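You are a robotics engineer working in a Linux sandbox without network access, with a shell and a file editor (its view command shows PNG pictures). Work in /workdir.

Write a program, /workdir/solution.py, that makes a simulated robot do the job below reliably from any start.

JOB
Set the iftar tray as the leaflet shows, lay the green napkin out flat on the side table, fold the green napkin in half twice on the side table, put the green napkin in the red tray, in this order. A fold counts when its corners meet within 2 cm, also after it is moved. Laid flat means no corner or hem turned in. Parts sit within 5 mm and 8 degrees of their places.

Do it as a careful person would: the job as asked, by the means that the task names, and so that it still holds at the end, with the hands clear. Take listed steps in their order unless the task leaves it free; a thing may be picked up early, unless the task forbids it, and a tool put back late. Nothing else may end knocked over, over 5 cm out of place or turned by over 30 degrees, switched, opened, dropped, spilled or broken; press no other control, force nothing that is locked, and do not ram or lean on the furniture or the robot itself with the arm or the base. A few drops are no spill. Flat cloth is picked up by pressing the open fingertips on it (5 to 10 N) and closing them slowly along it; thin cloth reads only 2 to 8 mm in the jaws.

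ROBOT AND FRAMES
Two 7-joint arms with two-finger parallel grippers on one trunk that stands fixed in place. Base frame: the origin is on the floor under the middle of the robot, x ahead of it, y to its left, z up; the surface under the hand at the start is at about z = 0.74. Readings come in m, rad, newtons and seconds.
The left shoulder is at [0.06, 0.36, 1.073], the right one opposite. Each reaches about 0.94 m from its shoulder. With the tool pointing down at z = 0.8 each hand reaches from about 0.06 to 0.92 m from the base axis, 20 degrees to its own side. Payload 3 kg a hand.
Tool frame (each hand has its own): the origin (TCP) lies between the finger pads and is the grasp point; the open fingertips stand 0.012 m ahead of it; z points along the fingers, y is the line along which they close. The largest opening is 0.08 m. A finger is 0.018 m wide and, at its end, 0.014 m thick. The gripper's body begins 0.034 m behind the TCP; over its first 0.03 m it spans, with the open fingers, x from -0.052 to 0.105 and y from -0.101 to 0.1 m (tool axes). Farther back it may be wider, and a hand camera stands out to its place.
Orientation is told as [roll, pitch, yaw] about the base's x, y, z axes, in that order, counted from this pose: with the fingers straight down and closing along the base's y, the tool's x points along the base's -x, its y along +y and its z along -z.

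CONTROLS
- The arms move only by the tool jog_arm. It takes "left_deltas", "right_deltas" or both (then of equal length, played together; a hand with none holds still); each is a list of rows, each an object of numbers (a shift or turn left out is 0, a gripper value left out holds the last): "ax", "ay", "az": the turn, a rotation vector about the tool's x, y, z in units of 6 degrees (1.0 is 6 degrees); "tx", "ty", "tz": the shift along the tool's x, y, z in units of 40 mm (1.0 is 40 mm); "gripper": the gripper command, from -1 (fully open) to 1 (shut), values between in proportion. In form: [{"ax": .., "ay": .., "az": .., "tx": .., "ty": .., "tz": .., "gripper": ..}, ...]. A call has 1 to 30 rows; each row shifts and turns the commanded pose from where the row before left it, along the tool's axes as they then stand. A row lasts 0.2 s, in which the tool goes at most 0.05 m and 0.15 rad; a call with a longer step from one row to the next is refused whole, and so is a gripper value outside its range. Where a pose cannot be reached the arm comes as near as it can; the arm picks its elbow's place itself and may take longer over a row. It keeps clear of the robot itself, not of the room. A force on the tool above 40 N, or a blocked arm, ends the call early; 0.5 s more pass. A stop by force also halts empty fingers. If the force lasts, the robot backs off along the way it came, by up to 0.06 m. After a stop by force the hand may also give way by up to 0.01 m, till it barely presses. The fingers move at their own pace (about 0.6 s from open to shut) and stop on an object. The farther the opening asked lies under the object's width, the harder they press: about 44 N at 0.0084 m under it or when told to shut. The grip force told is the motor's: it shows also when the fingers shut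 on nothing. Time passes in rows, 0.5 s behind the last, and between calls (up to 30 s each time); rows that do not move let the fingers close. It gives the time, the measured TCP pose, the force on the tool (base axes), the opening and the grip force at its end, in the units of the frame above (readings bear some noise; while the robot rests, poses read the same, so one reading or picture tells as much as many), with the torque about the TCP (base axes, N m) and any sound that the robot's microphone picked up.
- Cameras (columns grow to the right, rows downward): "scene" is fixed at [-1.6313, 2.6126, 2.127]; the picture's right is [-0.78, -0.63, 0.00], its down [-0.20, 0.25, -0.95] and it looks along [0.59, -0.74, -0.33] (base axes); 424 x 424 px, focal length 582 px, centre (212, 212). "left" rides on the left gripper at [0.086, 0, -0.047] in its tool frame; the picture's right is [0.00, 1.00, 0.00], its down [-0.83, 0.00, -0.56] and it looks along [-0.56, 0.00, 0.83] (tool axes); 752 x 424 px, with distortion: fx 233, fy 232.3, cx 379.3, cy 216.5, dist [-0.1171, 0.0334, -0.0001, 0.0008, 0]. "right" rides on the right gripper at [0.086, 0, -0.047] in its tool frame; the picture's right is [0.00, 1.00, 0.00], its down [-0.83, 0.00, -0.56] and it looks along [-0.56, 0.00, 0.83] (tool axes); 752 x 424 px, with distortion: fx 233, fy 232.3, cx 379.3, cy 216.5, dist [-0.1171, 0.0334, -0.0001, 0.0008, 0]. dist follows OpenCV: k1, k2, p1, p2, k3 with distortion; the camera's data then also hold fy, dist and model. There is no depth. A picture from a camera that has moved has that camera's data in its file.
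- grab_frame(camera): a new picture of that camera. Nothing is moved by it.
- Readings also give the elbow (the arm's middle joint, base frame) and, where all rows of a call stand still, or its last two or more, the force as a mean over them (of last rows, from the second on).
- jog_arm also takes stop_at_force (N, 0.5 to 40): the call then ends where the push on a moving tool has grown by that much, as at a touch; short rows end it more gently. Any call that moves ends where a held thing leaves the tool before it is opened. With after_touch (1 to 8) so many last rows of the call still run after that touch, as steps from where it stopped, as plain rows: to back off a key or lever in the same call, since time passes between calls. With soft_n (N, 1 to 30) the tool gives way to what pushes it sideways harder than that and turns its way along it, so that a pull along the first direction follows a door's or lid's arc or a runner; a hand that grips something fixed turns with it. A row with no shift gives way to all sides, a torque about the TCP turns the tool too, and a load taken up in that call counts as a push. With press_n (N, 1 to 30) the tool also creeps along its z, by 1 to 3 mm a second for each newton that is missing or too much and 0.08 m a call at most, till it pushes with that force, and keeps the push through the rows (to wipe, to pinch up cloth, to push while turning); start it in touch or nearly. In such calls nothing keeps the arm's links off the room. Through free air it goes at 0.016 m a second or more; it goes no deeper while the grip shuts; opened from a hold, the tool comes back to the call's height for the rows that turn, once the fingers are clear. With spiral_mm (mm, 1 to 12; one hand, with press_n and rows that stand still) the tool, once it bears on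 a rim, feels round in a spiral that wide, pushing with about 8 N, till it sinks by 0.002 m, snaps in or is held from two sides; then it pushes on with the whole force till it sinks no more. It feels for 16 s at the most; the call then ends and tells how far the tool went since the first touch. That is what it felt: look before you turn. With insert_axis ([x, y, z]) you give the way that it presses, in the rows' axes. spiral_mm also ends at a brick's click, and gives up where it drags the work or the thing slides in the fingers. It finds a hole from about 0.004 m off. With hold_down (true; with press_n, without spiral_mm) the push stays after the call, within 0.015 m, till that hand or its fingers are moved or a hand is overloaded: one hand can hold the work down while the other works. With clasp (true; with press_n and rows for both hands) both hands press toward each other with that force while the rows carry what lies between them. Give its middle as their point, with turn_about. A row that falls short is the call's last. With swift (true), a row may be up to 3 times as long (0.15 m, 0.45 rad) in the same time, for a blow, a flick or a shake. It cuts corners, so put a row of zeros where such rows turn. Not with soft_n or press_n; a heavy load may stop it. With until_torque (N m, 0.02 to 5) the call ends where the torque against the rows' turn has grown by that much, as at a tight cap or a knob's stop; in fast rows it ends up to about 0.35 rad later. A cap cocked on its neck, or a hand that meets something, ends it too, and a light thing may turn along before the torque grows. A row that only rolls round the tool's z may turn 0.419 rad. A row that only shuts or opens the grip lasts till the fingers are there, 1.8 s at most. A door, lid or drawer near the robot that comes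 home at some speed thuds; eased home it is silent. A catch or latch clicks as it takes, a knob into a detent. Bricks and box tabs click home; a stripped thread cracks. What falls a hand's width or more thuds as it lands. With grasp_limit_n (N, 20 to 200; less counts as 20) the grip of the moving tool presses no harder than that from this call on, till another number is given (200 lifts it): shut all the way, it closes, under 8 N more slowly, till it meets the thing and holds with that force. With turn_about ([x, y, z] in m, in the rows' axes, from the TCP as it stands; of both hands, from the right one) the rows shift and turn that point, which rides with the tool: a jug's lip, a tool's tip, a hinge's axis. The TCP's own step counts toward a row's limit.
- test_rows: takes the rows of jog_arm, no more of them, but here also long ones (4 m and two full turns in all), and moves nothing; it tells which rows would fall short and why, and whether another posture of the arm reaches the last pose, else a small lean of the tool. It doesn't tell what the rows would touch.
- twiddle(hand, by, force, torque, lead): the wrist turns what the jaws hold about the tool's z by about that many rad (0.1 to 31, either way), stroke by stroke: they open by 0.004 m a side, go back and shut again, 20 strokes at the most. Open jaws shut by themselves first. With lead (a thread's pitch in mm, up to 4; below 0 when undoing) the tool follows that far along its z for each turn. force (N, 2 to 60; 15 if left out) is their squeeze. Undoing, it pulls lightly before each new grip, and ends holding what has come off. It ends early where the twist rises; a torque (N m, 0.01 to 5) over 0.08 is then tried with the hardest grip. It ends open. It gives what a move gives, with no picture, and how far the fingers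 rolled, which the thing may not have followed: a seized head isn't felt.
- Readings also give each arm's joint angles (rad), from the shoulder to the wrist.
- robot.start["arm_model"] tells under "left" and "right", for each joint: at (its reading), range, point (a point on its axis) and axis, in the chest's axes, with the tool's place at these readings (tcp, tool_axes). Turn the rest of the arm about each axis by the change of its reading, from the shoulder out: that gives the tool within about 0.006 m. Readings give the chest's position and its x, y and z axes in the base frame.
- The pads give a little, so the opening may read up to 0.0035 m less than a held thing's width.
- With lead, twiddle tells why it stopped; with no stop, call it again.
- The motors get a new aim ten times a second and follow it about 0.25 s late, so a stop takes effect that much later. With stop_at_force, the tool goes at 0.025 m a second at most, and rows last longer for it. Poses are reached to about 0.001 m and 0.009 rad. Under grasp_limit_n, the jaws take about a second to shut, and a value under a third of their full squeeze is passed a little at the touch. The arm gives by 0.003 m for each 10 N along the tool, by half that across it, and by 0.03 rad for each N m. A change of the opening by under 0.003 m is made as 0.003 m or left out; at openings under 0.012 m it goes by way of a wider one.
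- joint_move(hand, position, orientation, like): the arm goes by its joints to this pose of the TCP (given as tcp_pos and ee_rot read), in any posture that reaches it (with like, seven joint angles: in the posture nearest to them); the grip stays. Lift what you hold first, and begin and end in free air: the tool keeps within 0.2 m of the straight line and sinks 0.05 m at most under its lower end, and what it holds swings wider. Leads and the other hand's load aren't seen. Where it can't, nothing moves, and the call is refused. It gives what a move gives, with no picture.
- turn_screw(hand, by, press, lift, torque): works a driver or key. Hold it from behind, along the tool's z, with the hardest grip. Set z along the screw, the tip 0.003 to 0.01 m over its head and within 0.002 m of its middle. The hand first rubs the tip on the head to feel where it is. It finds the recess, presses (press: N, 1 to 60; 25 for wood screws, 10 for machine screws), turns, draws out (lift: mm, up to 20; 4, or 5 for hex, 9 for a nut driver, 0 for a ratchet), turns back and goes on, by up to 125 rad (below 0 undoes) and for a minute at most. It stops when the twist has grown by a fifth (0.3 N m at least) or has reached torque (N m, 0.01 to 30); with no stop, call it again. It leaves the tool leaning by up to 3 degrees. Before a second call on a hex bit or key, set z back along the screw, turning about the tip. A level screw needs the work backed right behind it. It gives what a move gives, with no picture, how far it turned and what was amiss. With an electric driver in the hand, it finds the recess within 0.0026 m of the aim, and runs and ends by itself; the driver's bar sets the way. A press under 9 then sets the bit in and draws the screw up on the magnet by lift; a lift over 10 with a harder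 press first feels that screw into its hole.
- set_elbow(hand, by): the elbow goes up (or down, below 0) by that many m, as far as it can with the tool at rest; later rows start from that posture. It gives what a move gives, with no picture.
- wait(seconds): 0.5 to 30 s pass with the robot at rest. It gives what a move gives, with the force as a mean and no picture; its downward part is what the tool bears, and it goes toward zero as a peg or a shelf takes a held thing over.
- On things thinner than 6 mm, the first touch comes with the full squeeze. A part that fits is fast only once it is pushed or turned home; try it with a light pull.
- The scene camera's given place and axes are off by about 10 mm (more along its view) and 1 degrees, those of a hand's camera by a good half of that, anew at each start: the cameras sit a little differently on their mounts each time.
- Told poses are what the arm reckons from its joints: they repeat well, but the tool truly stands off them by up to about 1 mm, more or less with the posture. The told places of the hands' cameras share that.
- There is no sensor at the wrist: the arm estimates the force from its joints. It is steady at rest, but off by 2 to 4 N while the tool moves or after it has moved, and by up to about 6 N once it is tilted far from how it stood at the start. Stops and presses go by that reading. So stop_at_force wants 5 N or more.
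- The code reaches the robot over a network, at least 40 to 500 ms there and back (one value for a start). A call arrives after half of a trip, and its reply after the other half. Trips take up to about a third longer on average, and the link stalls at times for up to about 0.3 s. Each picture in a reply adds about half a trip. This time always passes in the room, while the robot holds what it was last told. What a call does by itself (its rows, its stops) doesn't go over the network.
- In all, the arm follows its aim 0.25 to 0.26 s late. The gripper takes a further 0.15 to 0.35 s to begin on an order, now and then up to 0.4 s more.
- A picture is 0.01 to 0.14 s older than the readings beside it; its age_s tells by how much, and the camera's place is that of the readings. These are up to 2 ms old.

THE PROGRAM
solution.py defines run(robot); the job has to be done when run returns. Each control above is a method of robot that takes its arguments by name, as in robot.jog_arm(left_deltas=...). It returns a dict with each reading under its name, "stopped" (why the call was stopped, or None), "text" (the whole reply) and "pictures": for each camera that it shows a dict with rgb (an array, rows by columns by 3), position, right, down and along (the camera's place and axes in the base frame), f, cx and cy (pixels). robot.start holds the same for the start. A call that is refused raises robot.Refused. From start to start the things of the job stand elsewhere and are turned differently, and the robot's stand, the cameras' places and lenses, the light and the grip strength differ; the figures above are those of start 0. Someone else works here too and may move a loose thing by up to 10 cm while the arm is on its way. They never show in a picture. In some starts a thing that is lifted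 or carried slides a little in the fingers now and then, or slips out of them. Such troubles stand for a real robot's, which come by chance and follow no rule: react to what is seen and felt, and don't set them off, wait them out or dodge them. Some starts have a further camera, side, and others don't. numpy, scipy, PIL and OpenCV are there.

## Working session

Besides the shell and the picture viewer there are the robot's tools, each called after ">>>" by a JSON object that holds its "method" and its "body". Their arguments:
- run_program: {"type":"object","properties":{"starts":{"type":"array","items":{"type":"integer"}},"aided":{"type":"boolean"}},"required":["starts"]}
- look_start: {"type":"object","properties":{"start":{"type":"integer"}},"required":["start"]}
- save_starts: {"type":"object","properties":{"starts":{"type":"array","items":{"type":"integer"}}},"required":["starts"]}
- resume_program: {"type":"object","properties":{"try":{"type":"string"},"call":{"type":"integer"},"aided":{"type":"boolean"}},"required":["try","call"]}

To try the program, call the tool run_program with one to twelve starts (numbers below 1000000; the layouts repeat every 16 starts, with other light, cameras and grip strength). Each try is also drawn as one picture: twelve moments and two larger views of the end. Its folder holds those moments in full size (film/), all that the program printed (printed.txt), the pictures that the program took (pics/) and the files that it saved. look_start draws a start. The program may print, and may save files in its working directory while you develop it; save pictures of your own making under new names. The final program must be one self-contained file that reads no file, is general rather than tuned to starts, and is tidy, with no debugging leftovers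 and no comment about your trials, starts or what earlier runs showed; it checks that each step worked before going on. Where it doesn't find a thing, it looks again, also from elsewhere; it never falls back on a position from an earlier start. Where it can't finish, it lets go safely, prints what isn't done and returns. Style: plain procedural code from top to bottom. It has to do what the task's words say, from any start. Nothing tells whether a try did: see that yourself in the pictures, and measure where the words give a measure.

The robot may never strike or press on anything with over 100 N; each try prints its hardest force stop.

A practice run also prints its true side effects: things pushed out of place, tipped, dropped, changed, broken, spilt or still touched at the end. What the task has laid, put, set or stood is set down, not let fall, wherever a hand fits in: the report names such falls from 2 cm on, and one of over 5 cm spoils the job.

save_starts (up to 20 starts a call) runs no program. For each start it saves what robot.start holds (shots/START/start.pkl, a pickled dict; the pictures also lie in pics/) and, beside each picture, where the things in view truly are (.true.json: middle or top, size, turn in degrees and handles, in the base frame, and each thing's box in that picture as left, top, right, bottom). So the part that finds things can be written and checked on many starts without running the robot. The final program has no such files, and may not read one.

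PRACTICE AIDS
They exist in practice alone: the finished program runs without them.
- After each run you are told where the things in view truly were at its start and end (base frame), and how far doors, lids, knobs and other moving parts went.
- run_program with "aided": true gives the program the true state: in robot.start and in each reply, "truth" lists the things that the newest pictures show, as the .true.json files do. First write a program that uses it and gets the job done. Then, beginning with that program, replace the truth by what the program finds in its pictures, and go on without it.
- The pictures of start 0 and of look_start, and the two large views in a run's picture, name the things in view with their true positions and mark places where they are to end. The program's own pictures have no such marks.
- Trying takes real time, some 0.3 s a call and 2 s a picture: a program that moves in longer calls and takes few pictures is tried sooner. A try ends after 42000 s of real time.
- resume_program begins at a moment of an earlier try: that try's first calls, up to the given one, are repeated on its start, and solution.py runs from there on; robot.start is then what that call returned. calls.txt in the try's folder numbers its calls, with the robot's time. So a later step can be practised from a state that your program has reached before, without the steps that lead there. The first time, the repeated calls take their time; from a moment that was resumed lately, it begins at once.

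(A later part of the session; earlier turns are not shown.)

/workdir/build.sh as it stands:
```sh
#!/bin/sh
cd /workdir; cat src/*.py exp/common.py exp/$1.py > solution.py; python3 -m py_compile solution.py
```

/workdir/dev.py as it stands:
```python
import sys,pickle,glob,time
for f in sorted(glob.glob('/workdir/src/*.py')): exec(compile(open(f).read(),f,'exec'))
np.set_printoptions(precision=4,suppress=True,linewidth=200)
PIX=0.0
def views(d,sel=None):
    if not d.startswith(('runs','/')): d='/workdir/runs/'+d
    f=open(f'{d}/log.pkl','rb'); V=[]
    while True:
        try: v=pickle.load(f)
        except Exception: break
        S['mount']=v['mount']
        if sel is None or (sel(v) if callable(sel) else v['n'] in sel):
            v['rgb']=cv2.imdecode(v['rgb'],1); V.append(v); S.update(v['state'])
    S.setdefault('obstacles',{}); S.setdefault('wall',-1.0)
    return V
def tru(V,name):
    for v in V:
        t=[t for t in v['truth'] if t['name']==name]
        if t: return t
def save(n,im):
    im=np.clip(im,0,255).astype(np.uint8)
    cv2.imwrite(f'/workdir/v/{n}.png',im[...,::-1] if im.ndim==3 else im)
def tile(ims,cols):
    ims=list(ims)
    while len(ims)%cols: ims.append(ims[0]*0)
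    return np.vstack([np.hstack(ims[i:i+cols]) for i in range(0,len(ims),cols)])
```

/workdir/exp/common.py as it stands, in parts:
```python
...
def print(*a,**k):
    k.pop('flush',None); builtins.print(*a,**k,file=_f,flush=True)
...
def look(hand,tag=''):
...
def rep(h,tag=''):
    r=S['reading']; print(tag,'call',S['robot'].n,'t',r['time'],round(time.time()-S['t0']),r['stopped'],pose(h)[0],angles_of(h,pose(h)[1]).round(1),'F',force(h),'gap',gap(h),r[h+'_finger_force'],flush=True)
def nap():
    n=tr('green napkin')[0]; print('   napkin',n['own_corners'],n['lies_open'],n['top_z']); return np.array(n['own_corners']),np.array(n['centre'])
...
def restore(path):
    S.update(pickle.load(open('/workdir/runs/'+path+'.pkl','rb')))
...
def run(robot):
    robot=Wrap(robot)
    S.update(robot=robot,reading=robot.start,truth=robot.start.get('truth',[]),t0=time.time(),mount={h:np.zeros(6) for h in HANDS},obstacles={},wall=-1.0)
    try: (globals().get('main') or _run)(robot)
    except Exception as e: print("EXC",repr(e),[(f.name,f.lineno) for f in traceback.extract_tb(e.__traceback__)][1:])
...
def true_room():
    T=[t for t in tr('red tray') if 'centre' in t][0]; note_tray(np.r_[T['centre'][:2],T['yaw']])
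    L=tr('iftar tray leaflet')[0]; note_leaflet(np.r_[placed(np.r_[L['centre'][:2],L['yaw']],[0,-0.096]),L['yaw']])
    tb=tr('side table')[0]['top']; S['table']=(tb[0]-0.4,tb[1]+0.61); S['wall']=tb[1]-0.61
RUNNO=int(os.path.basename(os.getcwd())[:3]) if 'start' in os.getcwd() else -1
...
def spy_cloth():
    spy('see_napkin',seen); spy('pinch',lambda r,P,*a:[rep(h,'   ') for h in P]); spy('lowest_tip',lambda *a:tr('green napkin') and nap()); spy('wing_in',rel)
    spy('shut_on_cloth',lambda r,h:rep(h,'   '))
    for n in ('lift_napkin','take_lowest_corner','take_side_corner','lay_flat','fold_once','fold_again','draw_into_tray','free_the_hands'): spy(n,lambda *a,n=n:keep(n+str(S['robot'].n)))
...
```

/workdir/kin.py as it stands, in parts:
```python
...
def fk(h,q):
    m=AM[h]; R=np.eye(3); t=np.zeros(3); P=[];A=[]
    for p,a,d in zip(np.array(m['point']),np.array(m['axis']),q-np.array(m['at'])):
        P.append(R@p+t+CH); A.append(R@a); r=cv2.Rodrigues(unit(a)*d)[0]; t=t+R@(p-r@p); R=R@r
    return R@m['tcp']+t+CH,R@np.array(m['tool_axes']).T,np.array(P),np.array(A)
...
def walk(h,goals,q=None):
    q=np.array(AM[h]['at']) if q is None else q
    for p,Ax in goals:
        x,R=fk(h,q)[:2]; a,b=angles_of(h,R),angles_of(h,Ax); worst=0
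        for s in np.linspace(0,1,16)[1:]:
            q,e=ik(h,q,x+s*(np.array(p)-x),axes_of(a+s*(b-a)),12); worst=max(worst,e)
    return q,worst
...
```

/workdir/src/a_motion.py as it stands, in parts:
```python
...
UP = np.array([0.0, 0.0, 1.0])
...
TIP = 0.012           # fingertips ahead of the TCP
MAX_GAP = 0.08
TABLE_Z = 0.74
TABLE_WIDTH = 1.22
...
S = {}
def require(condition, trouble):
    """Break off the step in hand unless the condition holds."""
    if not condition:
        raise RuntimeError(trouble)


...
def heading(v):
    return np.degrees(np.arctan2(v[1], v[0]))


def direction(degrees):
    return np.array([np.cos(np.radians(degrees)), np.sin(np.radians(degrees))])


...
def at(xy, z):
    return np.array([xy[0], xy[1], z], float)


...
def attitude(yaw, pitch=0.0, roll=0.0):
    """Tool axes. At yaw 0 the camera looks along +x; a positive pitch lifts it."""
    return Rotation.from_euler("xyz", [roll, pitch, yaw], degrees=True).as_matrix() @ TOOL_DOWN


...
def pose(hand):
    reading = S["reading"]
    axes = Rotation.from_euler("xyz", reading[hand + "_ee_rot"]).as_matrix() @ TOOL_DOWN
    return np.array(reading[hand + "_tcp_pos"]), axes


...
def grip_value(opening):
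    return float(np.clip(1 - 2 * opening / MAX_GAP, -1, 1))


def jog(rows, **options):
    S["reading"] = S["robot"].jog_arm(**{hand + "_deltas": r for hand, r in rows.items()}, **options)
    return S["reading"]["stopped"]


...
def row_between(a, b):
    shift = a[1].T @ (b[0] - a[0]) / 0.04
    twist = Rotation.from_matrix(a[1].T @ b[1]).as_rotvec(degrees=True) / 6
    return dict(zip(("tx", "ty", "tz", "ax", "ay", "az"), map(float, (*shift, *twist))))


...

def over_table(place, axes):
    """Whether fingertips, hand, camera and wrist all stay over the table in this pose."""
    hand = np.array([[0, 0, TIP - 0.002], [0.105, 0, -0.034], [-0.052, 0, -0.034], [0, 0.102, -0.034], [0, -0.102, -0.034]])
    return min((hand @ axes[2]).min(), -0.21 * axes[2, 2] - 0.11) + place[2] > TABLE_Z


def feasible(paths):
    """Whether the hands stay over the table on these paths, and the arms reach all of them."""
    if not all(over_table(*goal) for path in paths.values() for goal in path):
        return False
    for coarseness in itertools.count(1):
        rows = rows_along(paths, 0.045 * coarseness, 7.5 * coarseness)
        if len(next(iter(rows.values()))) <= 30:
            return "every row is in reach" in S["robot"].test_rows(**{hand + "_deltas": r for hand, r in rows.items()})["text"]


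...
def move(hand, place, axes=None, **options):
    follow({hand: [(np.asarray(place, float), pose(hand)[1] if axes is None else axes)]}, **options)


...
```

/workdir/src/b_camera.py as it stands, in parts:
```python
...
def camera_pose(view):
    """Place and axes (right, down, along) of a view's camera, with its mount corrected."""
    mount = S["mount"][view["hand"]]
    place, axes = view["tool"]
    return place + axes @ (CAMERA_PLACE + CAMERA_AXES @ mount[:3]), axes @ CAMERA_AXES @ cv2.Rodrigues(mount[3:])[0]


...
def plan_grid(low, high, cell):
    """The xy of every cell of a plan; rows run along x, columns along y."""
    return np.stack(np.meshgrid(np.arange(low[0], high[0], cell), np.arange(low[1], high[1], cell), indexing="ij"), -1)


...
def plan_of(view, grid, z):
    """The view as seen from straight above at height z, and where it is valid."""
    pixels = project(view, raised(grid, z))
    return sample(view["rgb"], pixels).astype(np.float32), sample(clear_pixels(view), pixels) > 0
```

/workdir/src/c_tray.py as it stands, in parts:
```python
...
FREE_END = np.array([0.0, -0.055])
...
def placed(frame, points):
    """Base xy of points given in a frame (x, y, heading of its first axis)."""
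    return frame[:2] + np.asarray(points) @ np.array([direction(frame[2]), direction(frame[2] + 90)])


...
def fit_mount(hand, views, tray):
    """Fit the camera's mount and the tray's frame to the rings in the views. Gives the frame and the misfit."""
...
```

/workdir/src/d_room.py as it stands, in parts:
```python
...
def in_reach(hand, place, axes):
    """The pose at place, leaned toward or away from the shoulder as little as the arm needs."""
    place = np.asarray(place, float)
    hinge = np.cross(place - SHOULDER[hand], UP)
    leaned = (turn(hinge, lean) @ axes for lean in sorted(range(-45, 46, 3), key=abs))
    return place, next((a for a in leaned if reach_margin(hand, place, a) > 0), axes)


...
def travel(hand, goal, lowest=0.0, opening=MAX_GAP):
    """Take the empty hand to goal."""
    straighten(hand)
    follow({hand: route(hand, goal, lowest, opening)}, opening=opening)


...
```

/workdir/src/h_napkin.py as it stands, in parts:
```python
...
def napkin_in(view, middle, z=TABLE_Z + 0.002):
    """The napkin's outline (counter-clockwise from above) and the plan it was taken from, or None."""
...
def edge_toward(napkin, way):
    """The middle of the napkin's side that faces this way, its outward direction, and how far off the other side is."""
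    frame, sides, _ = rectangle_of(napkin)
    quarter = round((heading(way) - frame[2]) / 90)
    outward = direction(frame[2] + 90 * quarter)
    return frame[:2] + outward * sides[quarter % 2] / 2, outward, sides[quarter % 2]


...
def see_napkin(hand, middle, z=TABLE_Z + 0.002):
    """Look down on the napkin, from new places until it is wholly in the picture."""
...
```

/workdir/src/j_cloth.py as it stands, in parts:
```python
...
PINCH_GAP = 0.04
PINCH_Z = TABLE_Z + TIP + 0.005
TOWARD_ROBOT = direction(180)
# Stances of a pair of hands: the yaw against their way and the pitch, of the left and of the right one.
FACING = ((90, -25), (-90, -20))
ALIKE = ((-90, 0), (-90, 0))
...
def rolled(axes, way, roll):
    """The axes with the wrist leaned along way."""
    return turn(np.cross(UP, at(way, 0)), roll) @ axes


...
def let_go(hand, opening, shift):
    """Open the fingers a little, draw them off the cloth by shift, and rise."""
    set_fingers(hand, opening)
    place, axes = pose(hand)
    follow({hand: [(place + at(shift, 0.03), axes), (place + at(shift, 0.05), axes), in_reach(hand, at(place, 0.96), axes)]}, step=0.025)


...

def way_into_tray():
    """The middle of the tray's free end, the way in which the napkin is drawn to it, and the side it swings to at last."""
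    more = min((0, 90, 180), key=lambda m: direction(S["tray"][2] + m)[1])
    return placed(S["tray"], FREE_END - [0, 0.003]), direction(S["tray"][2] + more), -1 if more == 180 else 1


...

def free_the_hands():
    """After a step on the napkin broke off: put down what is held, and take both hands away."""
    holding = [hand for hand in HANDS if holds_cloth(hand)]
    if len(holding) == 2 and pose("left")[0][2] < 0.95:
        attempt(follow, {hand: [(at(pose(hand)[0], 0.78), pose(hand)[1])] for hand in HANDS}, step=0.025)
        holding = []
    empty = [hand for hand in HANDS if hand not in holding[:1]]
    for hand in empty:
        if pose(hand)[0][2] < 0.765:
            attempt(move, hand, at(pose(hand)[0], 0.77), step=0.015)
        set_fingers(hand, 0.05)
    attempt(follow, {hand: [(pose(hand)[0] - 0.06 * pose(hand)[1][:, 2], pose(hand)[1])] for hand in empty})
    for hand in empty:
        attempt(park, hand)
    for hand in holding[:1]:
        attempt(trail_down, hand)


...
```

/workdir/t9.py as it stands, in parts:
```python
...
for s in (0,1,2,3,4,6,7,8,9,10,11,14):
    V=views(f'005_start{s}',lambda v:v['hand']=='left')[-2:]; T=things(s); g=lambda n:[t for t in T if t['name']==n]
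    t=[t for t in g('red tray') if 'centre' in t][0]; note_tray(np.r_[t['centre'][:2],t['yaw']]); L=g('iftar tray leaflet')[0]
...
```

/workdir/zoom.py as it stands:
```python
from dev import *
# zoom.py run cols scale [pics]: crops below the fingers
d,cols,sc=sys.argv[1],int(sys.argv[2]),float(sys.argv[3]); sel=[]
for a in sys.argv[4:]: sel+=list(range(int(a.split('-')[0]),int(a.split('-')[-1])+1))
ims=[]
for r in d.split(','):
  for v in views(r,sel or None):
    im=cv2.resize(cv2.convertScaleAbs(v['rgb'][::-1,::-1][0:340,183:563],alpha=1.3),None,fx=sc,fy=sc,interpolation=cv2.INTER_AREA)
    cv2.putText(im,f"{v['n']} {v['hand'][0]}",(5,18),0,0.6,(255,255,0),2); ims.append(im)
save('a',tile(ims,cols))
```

View /workdir/v/a.png

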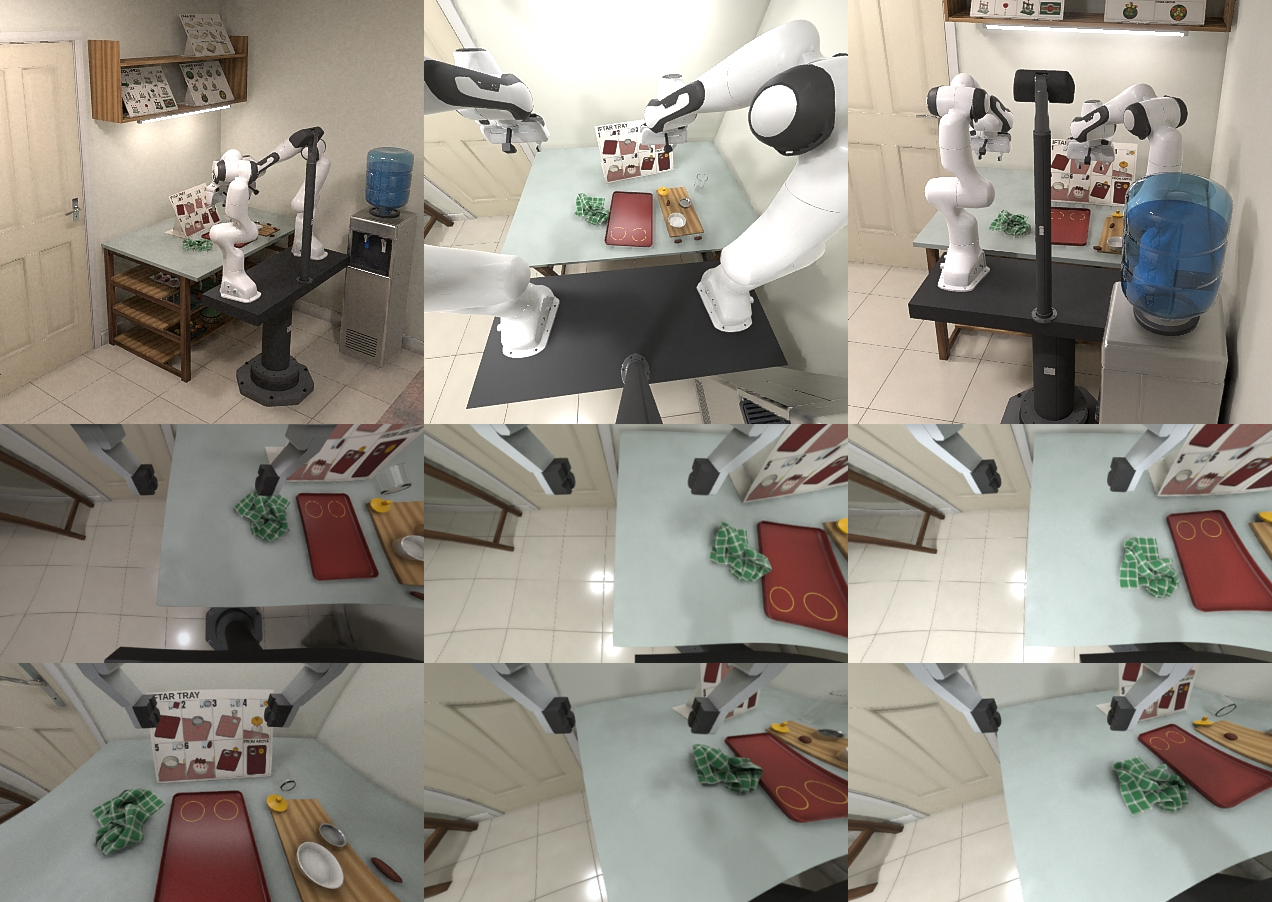

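```bash
cd /workdir && cat >> src/d_room.py <<'E'


def edge_on_line(view, inside, way, length):
    """How far from a place inside it the table top ends along way, or None: its tint is greener than all beyond it."""
    grid = placed(np.r_[inside, heading(way)], plan_grid([0, -0.06], [length, 0.06], 0.001))
    rgb, valid = plan_of(view, grid, TABLE_Z)
    seen = valid.sum(1) > 20
    if seen.sum() < 100:
        return None
    colours = np.ma.median(np.ma.array(np.log(rgb + 10), mask=~np.dstack([valid] * 3)), 1)
    colours = np.column_stack([np.interp(np.arange(len(seen)), np.flatnonzero(seen), channel) for channel in colours[seen].T])
    slope = np.linalg.norm(ndimage.gaussian_filter1d(colours, 1.5, axis=0, order=1), axis=1)
    fading = -ndimage.gaussian_filter1d(colours[:, 1] - colours[:, 0], 5, order=1)
    edge = np.argmax(np.minimum(slope, 0.03) * np.minimum(fading, 0.003) * np.linspace(1, 0.5, len(seen)))
    edge = max(edge - 4, 0) + slope[max(edge - 4, 0):edge + 5].argmax()
    return 0.001 * edge if fading[edge] > 0.001 else None


def measure_table():
    """Find the table's left and front edges. The wall stands at its right end."""
    for x, aside in ((0.45, 0.48), (0.5, 0.4), (0.42, 0.55)):
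        y = S["tray"][1] + aside
        travel("left", (np.array([x, y, 1.05]), attitude(0, 20)))
        view = look("left")
        left = edge_on_line(view, [x, y - 0.1], direction(90), 0.35)
        front = left and edge_on_line(view, [x, y - 0.18 + left], direction(180), 0.3)
        if front:
            S["table"], S["wall"] = (x - front, y - 0.1 + left), y - 0.1 + left - TABLE_WIDTH
            return True
    return False
E
sed -i 's/^TABLE_Z = 0.74$/TABLE_Z = 0.74\nTABLE_WIDTH = 1.22/' src/a_motion.py
cat > t12.py <<'E'
from dev import *
for s in (0,1,2,3,4,6,7,8,9,10,11,14):
    V=views(f'005_start{s}',lambda v:v['hand']=='left'); S['mount']['left']=np.zeros(6); fit_mount('left',[v for v in V if 'calib' in v['tag']],S['tray'])
    tb=tru(V,'side table')[0]['top']; v=V[0]; v.pop('clear',0); x=.45; y=S['tray'][1]+.48
    l=edge_on_line(v,[x,y-.1],direction(90),.35); f=l and edge_on_line(v,[x,y-.18+l],direction(180),.3)
    print(s,camera_pose(v)[0].round(2),l and round(y-.1+l-tb[1],4),f and round(x-f-tb[0],4))
E
python3 t12.py
```

```text
0 [0.41 0.19 1.16] 0.6183 -0.411
1 [0.42 0.27 1.15] 0.62 -0.409
2 [0.42 0.21 1.16] 0.6185 -0.41
3 [0.42 0.5  1.14] 0.6188 -0.406
4 [0.42 0.29 1.15] 0.6191 -0.41
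6 [0.41 0.33 1.14] 0.6198 -0.407
7 [0.41 0.35 1.15] 0.6184 -0.409
8 [0.42 0.28 1.17] 0.6192 -0.407
9 [0.41 0.55 1.15] 0.617 -0.408
10 [0.41 0.48 1.15] 0.6175 -0.41
11 [0.42 0.3  1.16] 0.6174 -0.407
14 [0.41 0.31 1.15] 0.6162 -0.411
```

```bash
cd /workdir
sed -i 's/^TABLE_WIDTH = 1.22/TABLE_WIDTH = 1.23/' src/a_motion.py
sed -i "s/S\['table'\]=(tb\[0\]-0.4,tb\[1\]+0.61)/S['table']=(tb[0]-0.409,tb[1]+0.6185)/" exp/common.py
python3 - <<'E'
p='src/a_motion.py'; s=open(p).read()
a=s.index('def over_table'); b=s.index('def feasible')
s=s[:a]+'''def over_table(place, axes):
    """Whether fingertips, hand, camera and wrist all stay over the table in this pose, or beside it."""
    hand = np.array([[0, 0, TIP - 0.002], [0.105, 0, -0.034], [-0.052, 0, -0.034], [0, 0.102, -0.034], [0, -0.102, -0.034]])
    points = place + np.vstack([hand @ axes.T, -0.21 * axes[:, 2] - 0.11 * UP])
    return ((points[:, 2] > TABLE_Z) | (points[:, 1] > S["table"][1] + 0.004)).all()


'''+s[b:]
open(p,'w').write(s)
p='src/j_cloth.py'; s=open(p).read()
a=s.index('def way_into_tray'); b=s.index('def free_the_hands')
s=s[:a]+'''OVERHANG = 0.035


def slide_over_edge(napkin):
    """Press the fingertips on the folded napkin and slide it till the crease of its second fold juts over the table's edge."""
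    edge, outward, width = edge_toward(napkin, LEFTWARD)
    start = edge - outward * width / 2
    goal = np.array([np.clip(start[0], 0.45, 0.55), S["table"][1] + OVERHANG - width / 2])
    path = [(at(start + part * (goal - start), PINCH_Z), attitude(-45 + part * (90 - heading(outward)))) for part in np.linspace(0, 1, 16)]
    travel("left", (path[0][0] + 0.05 * UP, path[0][1]), 0.86, PINCH_GAP)
    move("left", *path[0], step=0.015)
    require(not jog({"left": [{}] * 5 + [row_between(a, b) for a, b in zip(path, path[1:])]}, press_n=7), "the napkin did not slide")
    let_go("left", PINCH_GAP, (0, 0))


def take_crease(napkin):
    """Take all layers of the jutting crease by their faces, and lift the napkin till it hangs."""
    edge, outward, _ = edge_toward(napkin, LEFTWARD)
    upright = attitude(heading(outward) - 90)

    def beside(out, z, roll=55):
        return np.array([edge[0], S["table"][1] + out, z]), rolled(upright, outward, roll)

    travel("left", beside(0.06, 0.85), 0.9, 0.07)
    follow({"left": [beside(0.06, 0.755), beside(0.019, 0.751)]}, step=0.025)
    jog({"left": [{"gripper": grip_value(opening)} for opening in (0.05, 0.035)]})
    require(shut_on_cloth("left"), "the fingers missed the crease")
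    follow({"left": [beside(0.01, 0.8, 40), beside(-0.04, 0.87, 15), beside(-0.08, 0.92, 0)]}, step=0.024)


def draw_into_tray():
    """Draw the hanging napkin along the table, which keeps its layers together, and over the rim into the tray's free end."""
    way = min((direction(S["tray"][2] + more) for more in (0, 90, 180)), key=lambda w: w[1])
    middle, start = placed(S["tray"], FREE_END - [0, 0.003]), pose("left")[0][:2]
    places = [at(start + part * (middle - 0.2 * way - start), z) for part, z in ((0.15, 0.885), (0.35, 0.868), (0.55, 0.85), (0.75, 0.82), (1, 0.805))]
    places += [at(middle + along * way, z) for along, z in ((-0.08, 0.805), (-0.03, 0.785), (0.04, 0.775), (0.058, 0.774))]
    follow({"left": [in_reach("left", place, rolled(attitude(heading(way) + 90), way, 15)) for place in places]}, step=0.02)
    let_go("left", 0.02, 0.012 * way)


'''+s[b:]
s=s.replace('TOWARD_ROBOT = direction(180)\n','TOWARD_ROBOT = direction(180)\nLEFTWARD = direction(90)\n')
open(p,'w').write(s)
E
sed -i "s/obstacles={},wall=-1.0)/obstacles={},wall=-1.0,table=(0.0,1.0))/" exp/common.py
cat > exp/e19.py <<'E'
def main(robot):
    global follow,shut_on_cloth
    restore('066_start3/fold_again36'); spy_cloth(); S['table']=(.216,.5535)
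    f0=follow; s0=shut_on_cloth
    def show(h):
        look(h); rep(h); C,c=nap(); print('   dist',sorted(int(1000*np.linalg.norm(a-b)) for a,b in itertools.combinations(C,2)))
    def shut_on_cloth(h):
        show(h); r=s0(h); show(h); return r
    def follow(P,**k):
        if k.get('step')!=0.02: return f0(P,**k)
        (h,p),=P.items(); show(h)
        for part in (p[:5],p[5:]): f0({h:part},**k); show(h)
    n=napkin_in(look('left'),np.array([.46,.2])); slide_over_edge(n); n=see_napkin('left',np.array([.46,.5]))
    take_crease(n); draw_into_tray(); see_napkin('left',placed(S['tray'],FREE_END))
E
./build.sh e19
```

```text
(no output)
```

>>> {"method": "resume_program", "body": {"try": "066_start3", "call": 182, "aided": true}}

```text
start 3: the program ran to its end; ended at 282 s after 21 calls; force stops 0; side effects: napkin is still touched; picture: runs/077_start3/film.png
truly, at the start (base frame, m): red tray middle [0.422, -0.032, 0.748], turned 81.0 degrees; steel coaster middle [0.473, -0.321, 0.758], turned -86.0 degrees; tea glass middle [0.585, -0.429, 0.784], turned 171.0 degrees; glass cover middle [0.567, -0.225, 0.766], turned -114.0 degrees; date bowl middle [0.366, -0.252, 0.762], turned -86.0 degrees; date middle [0.482, -0.234, 0.759], turned -19.0 degrees; green napkin middle [0.476, 0.158, 0.759], its own corners [[0.447, 0.129, 0.741], [0.393, 0.172, 0.756], [0.443, 0.205, 0.754], [0.563, 0.099, 0.743]], 27% lying open; side table top [0.625, -0.065, 0.74], turned -90.0 degrees; red tray top [0.476, -0.041, 0.744], turned 81.0 degrees; iftar tray leaflet middle [0.801, -0.1, 0.873], turned -79.0 degrees; wooden board middle [0.446, -0.281, 0.745], turned -86.0 degrees
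truly, at the end (base frame, m): red tray middle [0.422, -0.032, 0.748], turned 81.0 degrees; steel coaster middle [0.473, -0.321, 0.758], turned -86.0 degrees; tea glass middle [0.585, -0.429, 0.784], turned 171.0 degrees; glass cover middle [0.567, -0.225, 0.766], turned -114.0 degrees; date bowl middle [0.366, -0.252, 0.762], turned -86.0 degrees; date middle [0.265, -0.238, 0.749], turned -84.0 degrees; date middle [0.482, -0.234, 0.759], turned -19.0 degrees; date middle [0.272, -0.334, 0.749], turned -85.0 degrees; green napkin middle [0.462, 0.506, 0.741], its own corners [[0.529, 0.432, 0.743], [0.539, 0.441, 0.744], [0.532, 0.433, 0.741], [0.533, 0.43, 0.741]], 24% lying open; side table top [0.625, -0.065, 0.74], turned -90.0 degrees; red tray top [0.476, -0.041, 0.744], turned 81.0 degrees; wooden board middle [0.446, -0.281, 0.745], turned -86.0 degrees
```

```bash
cd /workdir; grep -v pic runs/077_start3/log.txt | head -c 4000; python3 zoom.py 077_start3 4 0.9 1-8
```

```text
see_napkin call 13 t 270.1: left [0.46 0.5 ] -> {..}
   area 0.225 True [ 0.46   0.504 -1.071] [153. 142.] [ 5. 11.  3.  5.]
   napkin [[0.529, 0.432, 0.743], [0.539, 0.441, 0.744], [0.532, 0.433, 0.741], [0.533, 0.43, 0.741]] 0.25 0.76
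   dist [3, 3, 4, 11, 12, 13]
 call 19 t 279.9 304 None [0.4613 0.5733 0.7508] [ -1.  -54.8   0.9] F [-2.   1.4  1.5] gap 0.0351 0.1
   napkin [[0.529, 0.432, 0.743], [0.539, 0.441, 0.744], [0.532, 0.433, 0.741], [0.533, 0.43, 0.741]] 0.25 0.76
   dist [3, 3, 4, 11, 12, 13]
shut_on_cloth call 20 t 281.7: left -> False
    call 20 t 281.7 341 None [0.4612 0.5733 0.7508] [ -1.  -54.8   0.9] F [-2.   1.3  1.5] gap 0.0 24.2
 call 21 t 281.7 345 None [0.4612 0.5733 0.7508] [ -1.  -54.8   0.9] F [-2.   1.3  1.5] gap 0.0 24.2
   napkin [[0.529, 0.432, 0.743], [0.539, 0.441, 0.744], [0.532, 0.433, 0.741], [0.533, 0.43, 0.741]] 0.24 0.76
   dist [3, 3, 4, 11, 12, 13]
EXC RuntimeError('the fingers missed the crease') [('main', 1545), ('take_crease', 1390), ('require', 24)]
```

View /workdir/v/a.png

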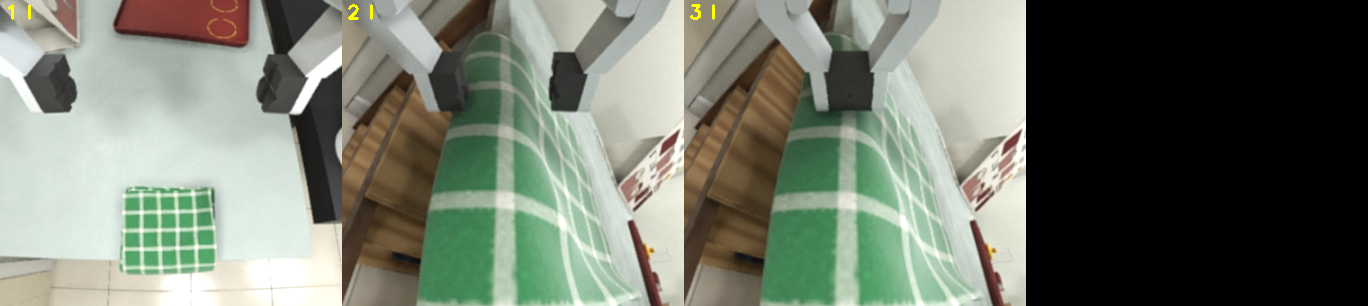

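```bash
cd /workdir
python3 - <<'E'
p='src/j_cloth.py'; s=open(p).read()
a=s.index('def take_crease'); b=s.index('def draw_into_tray')
s=s[:a]+'''def take_crease():
    """Raise the jutting crease on one finger, take all its layers by their faces, and lift the napkin till it hangs."""
    x = pose("left")[0][0]

    def beside(out, z, roll=75):
        return np.array([x, S["table"][1] + out, z]), rolled(attitude(0), LEFTWARD, roll)

    follow({"left": [beside(0.06, 0.85)]}, opening=0.07)
    follow({"left": [beside(0.06, 0.733), beside(0.009, 0.733), beside(0.011, 0.772)]}, step=0.015)
    jog({"left": [{"gripper": grip_value(opening)} for opening in (0.055, 0.04)]})
    require(shut_on_cloth("left"), "the fingers missed the crease")
    follow({"left": [beside(0.0, 0.82, 50), beside(-0.04, 0.87, 20), beside(-0.08, 0.92, 0)]}, step=0.024)


'''+s[b:]
s=s.replace('OVERHANG = 0.035','OVERHANG = 0.03')
open(p,'w').write(s)
E
sed -i "s/slide_over_edge(n); n=see_napkin('left',np.array(\[.46,.5\]))/slide_over_edge(n)/; s/take_crease(n)/take_crease()/" exp/e19.py; ./build.sh e19; sed -n 1,60p kin.py
```

```text
from dev import *
_st=pickle.load(open('/workdir/shots/0/start.pkl','rb')); AM=_st['arm_model']; CH=np.array([0,0,1.073])
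def fk(h,q):
    m=AM[h]; R=np.eye(3); t=np.zeros(3); P=[];A=[]
    for p,a,d in zip(np.array(m['point']),np.array(m['axis']),q-np.array(m['at'])):
        P.append(R@p+t+CH); A.append(R@a); r=cv2.Rodrigues(unit(a)*d)[0]; t=t+R@(p-r@p); R=R@r
    return R@m['tcp']+t+CH,R@np.array(m['tool_axes']).T,np.array(P),np.array(A)
def ik(h,q,p,Ax,n=25):
    lo,hi=np.array(AM[h]['range']).T; q=q.copy()
    for i in range(n):
        x,R,P,A=fk(h,q); e=np.r_[p-x,0.3*Rotation.from_matrix(Ax@R.T).as_rotvec()]
        J=np.vstack([np.cross(A,x-P).T,0.3*A.T]); Ji=J.T@np.linalg.inv(J@J.T+1e-4*np.eye(6))
        u=(2*q-lo-hi)/(hi-lo); g=-0.1*u**9; g[2]-=0.004*q[2]
        q=np.clip(q+np.clip(Ji@e+(np.eye(7)-Ji@J)@g,-.2,.2),lo,hi)
    return q,np.linalg.norm(e)
def walk(h,goals,q=None):
    q=np.array(AM[h]['at']) if q is None else q
    for p,Ax in goals:
        x,R=fk(h,q)[:2]; a,b=angles_of(h,R),angles_of(h,Ax); worst=0
        for s in np.linspace(0,1,16)[1:]:
            q,e=ik(h,q,x+s*(np.array(p)-x),axes_of(a+s*(b-a)),12); worst=max(worst,e)
    return q,worst
if __name__=='__main__':
  print(AM['left']['range'][6])
  for h,sg in (('right',1),('left',-1)):
    for y in (0.05,0.2,0.35):
      for z,pitch,tw in ((1.05,-90,0),(1.05,-135,0),(1.35,-90,180),(1.35,-45,0)):
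        out=[]
        for yaw in (-20,10,40,70,100,130):
            A=attitude(sg*yaw,pitch)@turn(UP,tw)
            q,e=walk(h,[([0.48,y,z],attitude(sg*yaw,-60)),([0.48,y,z],A)]); out.append(f'{yaw}:'+('ok ' if e<0.004 else '-- ')+f'{q[4]:+.1f} {q[6]:+.1f}')
        print(h,y,z,pitch,tw,' | '.join(out))
```

>>> {"method": "resume_program", "body": {"try": "066_start3", "call": 182, "aided": true}}

```text
start 3: the program ran to its end; ended at 269 s after 11 calls; force stops 0; side effects: none; picture: runs/078_start3/film.png
truly, at the start (base frame, m): red tray middle [0.422, -0.032, 0.748], turned 81.0 degrees; steel coaster middle [0.473, -0.321, 0.758], turned -86.0 degrees; tea glass middle [0.585, -0.429, 0.784], turned 171.0 degrees; glass cover middle [0.567, -0.225, 0.766], turned -114.0 degrees; date bowl middle [0.366, -0.252, 0.762], turned -86.0 degrees; date middle [0.482, -0.234, 0.759], turned -19.0 degrees; green napkin middle [0.476, 0.158, 0.759], its own corners [[0.447, 0.129, 0.741], [0.393, 0.172, 0.756], [0.443, 0.205, 0.754], [0.563, 0.099, 0.743]], 27% lying open; side table top [0.625, -0.065, 0.74], turned -90.0 degrees; red tray top [0.476, -0.041, 0.744], turned 81.0 degrees; iftar tray leaflet middle [0.801, -0.1, 0.873], turned -79.0 degrees; wooden board middle [0.446, -0.281, 0.745], turned -86.0 degrees
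truly, at the end (base frame, m): red tray middle [0.422, -0.032, 0.748], turned 81.0 degrees; steel coaster middle [0.473, -0.321, 0.758], turned -86.0 degrees; tea glass middle [0.585, -0.429, 0.784], turned 171.0 degrees; glass cover middle [0.567, -0.225, 0.766], turned -114.0 degrees; date bowl middle [0.366, -0.252, 0.762], turned -86.0 degrees; date middle [0.265, -0.238, 0.749], turned -84.0 degrees; date middle [0.482, -0.234, 0.759], turned -19.0 degrees; date middle [0.272, -0.334, 0.749], turned -85.0 degrees; green napkin middle [0.462, 0.502, 0.742], its own corners [[0.528, 0.427, 0.743], [0.539, 0.436, 0.744], [0.532, 0.429, 0.741], [0.533, 0.425, 0.741]], 25% lying open; side table top [0.625, -0.065, 0.74], turned -90.0 degrees; red tray top [0.476, -0.041, 0.744], turned 81.0 degrees; wooden board middle [0.446, -0.281, 0.745], turned -86.0 degrees
```

```bash
cd /workdir; grep -v pic runs/078_start3/log.txt | head -c 4000; python3 zoom.py 078_start3 3 1.0 1-8
```

```text
EXC RuntimeError('a pose is out of reach') [('main', 1544), ('take_crease', 1387), ('follow', 1540), ('follow', 159), ('require', 24)]Traceback (most recent call last):
  File "/workdir/zoom.py", line 10, in <module>
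    save('a',tile(ims,cols))
             ~~~~^^^^^^^^^^
  File "/workdir/dev.py", line 26, in tile
    return np.vstack([np.hstack(ims[i:i+cols]) for i in range(0,len(ims),cols)])
           ~~~~~~~~~^^^^^^^^^^^^^^^^^^^^^^^^^^^^^^^^^^^^^^^^^^^^^^^^^^^^^^^^^^^^
    return _nx.concatenate(arrs, 0, dtype=dtype, casting=casting)
           ~~~~~~~~~~~~~~~^^^^^^^^^^^^^^^^^^^^^^^^^^^^^^^^^^^^^^^
ValueError: need at least one array to concatenate
```

View /workdir/v/a.png

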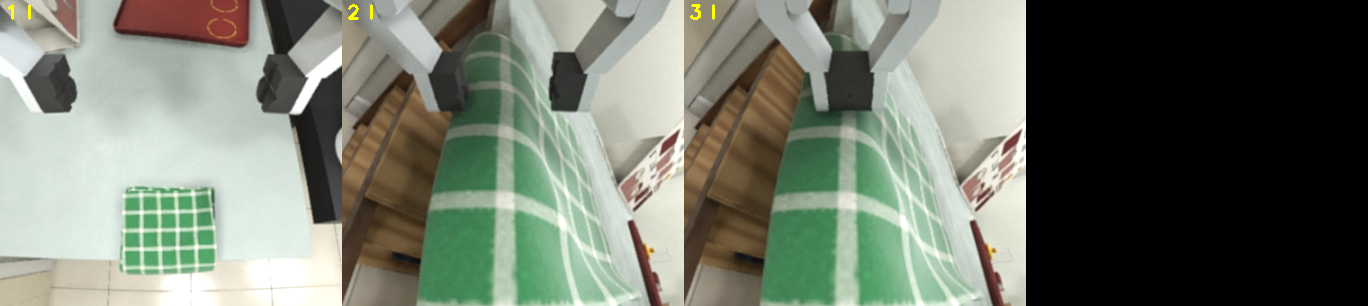

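```bash
cd /workdir && sed -i 's/points\[:, 1\] > S\["table"\]\[1\] + 0.004/points[:, 1] > S["table"][1] - 0.002/' src/a_motion.py && cat > /tmp/t.py <<'E'
import sys; sys.path.insert(0,'/workdir')
from kin import *
print(np.round(AM['left']['range'],2).tolist())
for E in (.305,.355,.455,.555,.655):
  for x in (.4,.46,.52):
    b=lambda o,z,r:([x,E+o,z],rolled(attitude(0),LEFTWARD,r))
    q,e=walk('left',[([x,E-.05,.96],attitude(-45)),b(.06,.85,75)]); q,e2=walk('left',[b(.06,.733,75)],q); q,e3=walk('left',[b(.009,.733,75)],q)
    print(E,x,round(max(e,e2,e3),4),q.round(2),fk('left',q)[2][3].round(2))
E
python3 /tmp/t.py; ./build.sh e19
```

```text
[[-2.86, 2.86], [-1.73, 1.73], [-2.86, 2.86], [0.1, 3.04], [-2.86, 2.86], [-0.58, 3.12], [-3.65, 2.08]]
0.305 0.4 0.0 [ 0.01  0.78 -0.33  2.38  1.34  1.54 -1.61] [0.34 0.38 1.24]
0.305 0.46 0.0 [-0.11  0.79 -0.2   2.23  1.31  1.48 -1.48] [0.34 0.41 1.24]
0.305 0.52 0.0 [-0.19  0.84 -0.1   2.07  1.28  1.44 -1.36] [0.34 0.42 1.22]
0.355 0.4 0.0 [-0.1   0.8  -0.36  2.31  1.23  1.57 -1.6 ] [0.34 0.42 1.24]
0.355 0.46 0.0 [-0.21  0.81 -0.22  2.17  1.21  1.52 -1.47] [0.34 0.44 1.23]
0.355 0.52 0.0 [-0.28  0.86 -0.12  2.01  1.19  1.49 -1.35] [0.34 0.45 1.22]
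0.455 0.4 0.0 [-0.33  0.85 -0.35  2.14  1.02  1.62 -1.56] [0.32 0.48 1.22]
0.455 0.46 0.0 [-0.4   0.88 -0.23  2.    1.03  1.6  -1.43] [0.32 0.49 1.21]
0.455 0.52 0.0 [-0.45  0.94 -0.14  1.84  1.03  1.59 -1.31] [0.33 0.5  1.19]
0.555 0.4 0.0 [-0.57  0.93 -0.3   1.9   0.85  1.71 -1.49] [0.3  0.54 1.2 ]
0.555 0.46 0.0 [-0.6   0.98 -0.21  1.75  0.87  1.71 -1.36] [0.3  0.55 1.18]
0.555 0.52 0.0 [-0.63  1.05 -0.12  1.58  0.89  1.72 -1.24] [0.31 0.55 1.16]
0.655 0.4 0.0 [-0.81  1.06 -0.21  1.56  0.71  1.83 -1.39] [0.27 0.6  1.16]
0.655 0.46 0.0 [-0.82  1.13 -0.13  1.4   0.74  1.85 -1.26] [0.27 0.6  1.13]
0.655 0.52 0.0 [-0.83  1.24 -0.04  1.18  0.75  1.88 -1.12] [0.28 0.6  1.1 ]
```

>>> {"method": "resume_program", "body": {"try": "066_start3", "call": 182, "aided": true}}

```text
start 3: the program ran to its end; ended at 299 s after 33 calls; force stops 0; side effects: none; picture: runs/079_start3/film.png
truly, at the start (base frame, m): red tray middle [0.422, -0.032, 0.748], turned 81.0 degrees; steel coaster middle [0.473, -0.321, 0.758], turned -86.0 degrees; tea glass middle [0.585, -0.429, 0.784], turned 171.0 degrees; glass cover middle [0.567, -0.225, 0.766], turned -114.0 degrees; date bowl middle [0.366, -0.252, 0.762], turned -86.0 degrees; date middle [0.482, -0.234, 0.759], turned -19.0 degrees; green napkin middle [0.476, 0.158, 0.759], its own corners [[0.447, 0.129, 0.741], [0.393, 0.172, 0.756], [0.443, 0.205, 0.754], [0.563, 0.099, 0.743]], 27% lying open; side table top [0.625, -0.065, 0.74], turned -90.0 degrees; red tray top [0.476, -0.041, 0.744], turned 81.0 degrees; iftar tray leaflet middle [0.801, -0.1, 0.873], turned -79.0 degrees; wooden board middle [0.446, -0.281, 0.745], turned -86.0 degrees
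truly, at the end (base frame, m): red tray middle [0.422, -0.032, 0.748], turned 81.0 degrees; steel coaster middle [0.473, -0.321, 0.758], turned -86.0 degrees; tea glass middle [0.585, -0.429, 0.784], turned 171.0 degrees; glass cover middle [0.567, -0.225, 0.766], turned -114.0 degrees; date bowl middle [0.366, -0.252, 0.762], turned -86.0 degrees; date middle [0.265, -0.238, 0.749], turned -84.0 degrees; date middle [0.482, -0.234, 0.759], turned -19.0 degrees; date middle [0.272, -0.334, 0.749], turned -85.0 degrees; green napkin middle [0.478, -0.051, 0.747], its own corners [[0.556, 0.01, 0.745], [0.563, 0.0, 0.745], [0.564, 0.01, 0.748], [0.561, 0.014, 0.747]], 27% lying open; side table top [0.625, -0.065, 0.74], turned -90.0 degrees; red tray top [0.476, -0.041, 0.744], turned 81.0 degrees; wooden board middle [0.446, -0.281, 0.745], turned -86.0 degrees; iftar tray leaflet middle [0.801, -0.1, 0.873], turned -79.0 degrees
```

```bash
cd /workdir; grep -v pic runs/079_start3/log.txt | head -c 4000; python3 zoom.py 079_start3 3 1.0 1-8 2>&1 | tail -1
```

```text
 call 15 t 274.1 352 None [0.4597 0.564  0.7731] [ -0.2 -74.9  -0.1] F [-2.2  2.6  2.7] gap 0.04 0.1
   napkin [[0.527, 0.427, 0.743], [0.538, 0.436, 0.744], [0.53, 0.429, 0.741], [0.531, 0.425, 0.741]] 0.26 0.762
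   dist [4, 4, 4, 11, 13, 14]
shut_on_cloth call 16 t 276.1: left -> True
    call 16 t 276.1 401 None [0.4597 0.564  0.7731] [ -0.2 -74.9  -0.1] F [-2.3  2.8  2.7] gap 0.0029 31.3
 call 17 t 276.1 405 None [0.4597 0.564  0.7731] [ -0.2 -74.9  -0.1] F [-2.3  2.8  2.7] gap 0.0029 31.3
   napkin [[0.527, 0.429, 0.743], [0.537, 0.436, 0.744], [0.531, 0.43, 0.741], [0.532, 0.427, 0.741]] 0.25 0.778
   dist [3, 4, 5, 9, 10, 12]
 call 20 t 279.4 512 None [0.4589 0.474  0.9191] [-0.2 -0.3 -0.2] F [-0.6  0.9  1.9] gap 0.0029 31.2
   napkin [[0.522, 0.467, 0.77], [0.528, 0.453, 0.778], [0.528, 0.479, 0.775], [0.524, 0.471, 0.769]] 0.06 0.93
   dist [4, 10, 14, 17, 20, 26]
 call 23 t 284.5 652 None [0.5104 0.1569 0.8038] [-8.8 15.  -1.9] F [-1.4 -0.3 -0.1] gap 0.0029 31.0
   napkin [[0.585, 0.26, 0.741], [0.593, 0.244, 0.741], [0.593, 0.259, 0.743], [0.589, 0.263, 0.742]] 0.21 0.815
   dist [5, 5, 8, 15, 17, 19]
 call 26 t 288.4 766 None [ 0.4689 -0.0986  0.7746] [-9.1 15.1 -2.4] F [-1.1  1.4  3.6] gap 0.0029 31.2
   napkin [[0.556, 0.01, 0.745], [0.563, 0.001, 0.745], [0.564, 0.01, 0.748], [0.561, 0.014, 0.747]] 0.23 0.785
   dist [5, 6, 8, 9, 11, 13]
draw_into_tray call 29 t 292.0: -> None
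see_napkin call 33 t 298.6: left [ 0.4763 -0.0406] -> {..}
   area 0.247 True [ 0.478 -0.053 -9.936] [155. 153.] [10.  2.  5.  8.]
   napkin [[0.556, 0.01, 0.745], [0.563, 0.0, 0.745], [0.564, 0.01, 0.748], [0.561, 0.014, 0.747]] 0.27 0.76
   dist [5, 6, 8, 10, 12, 14]
```

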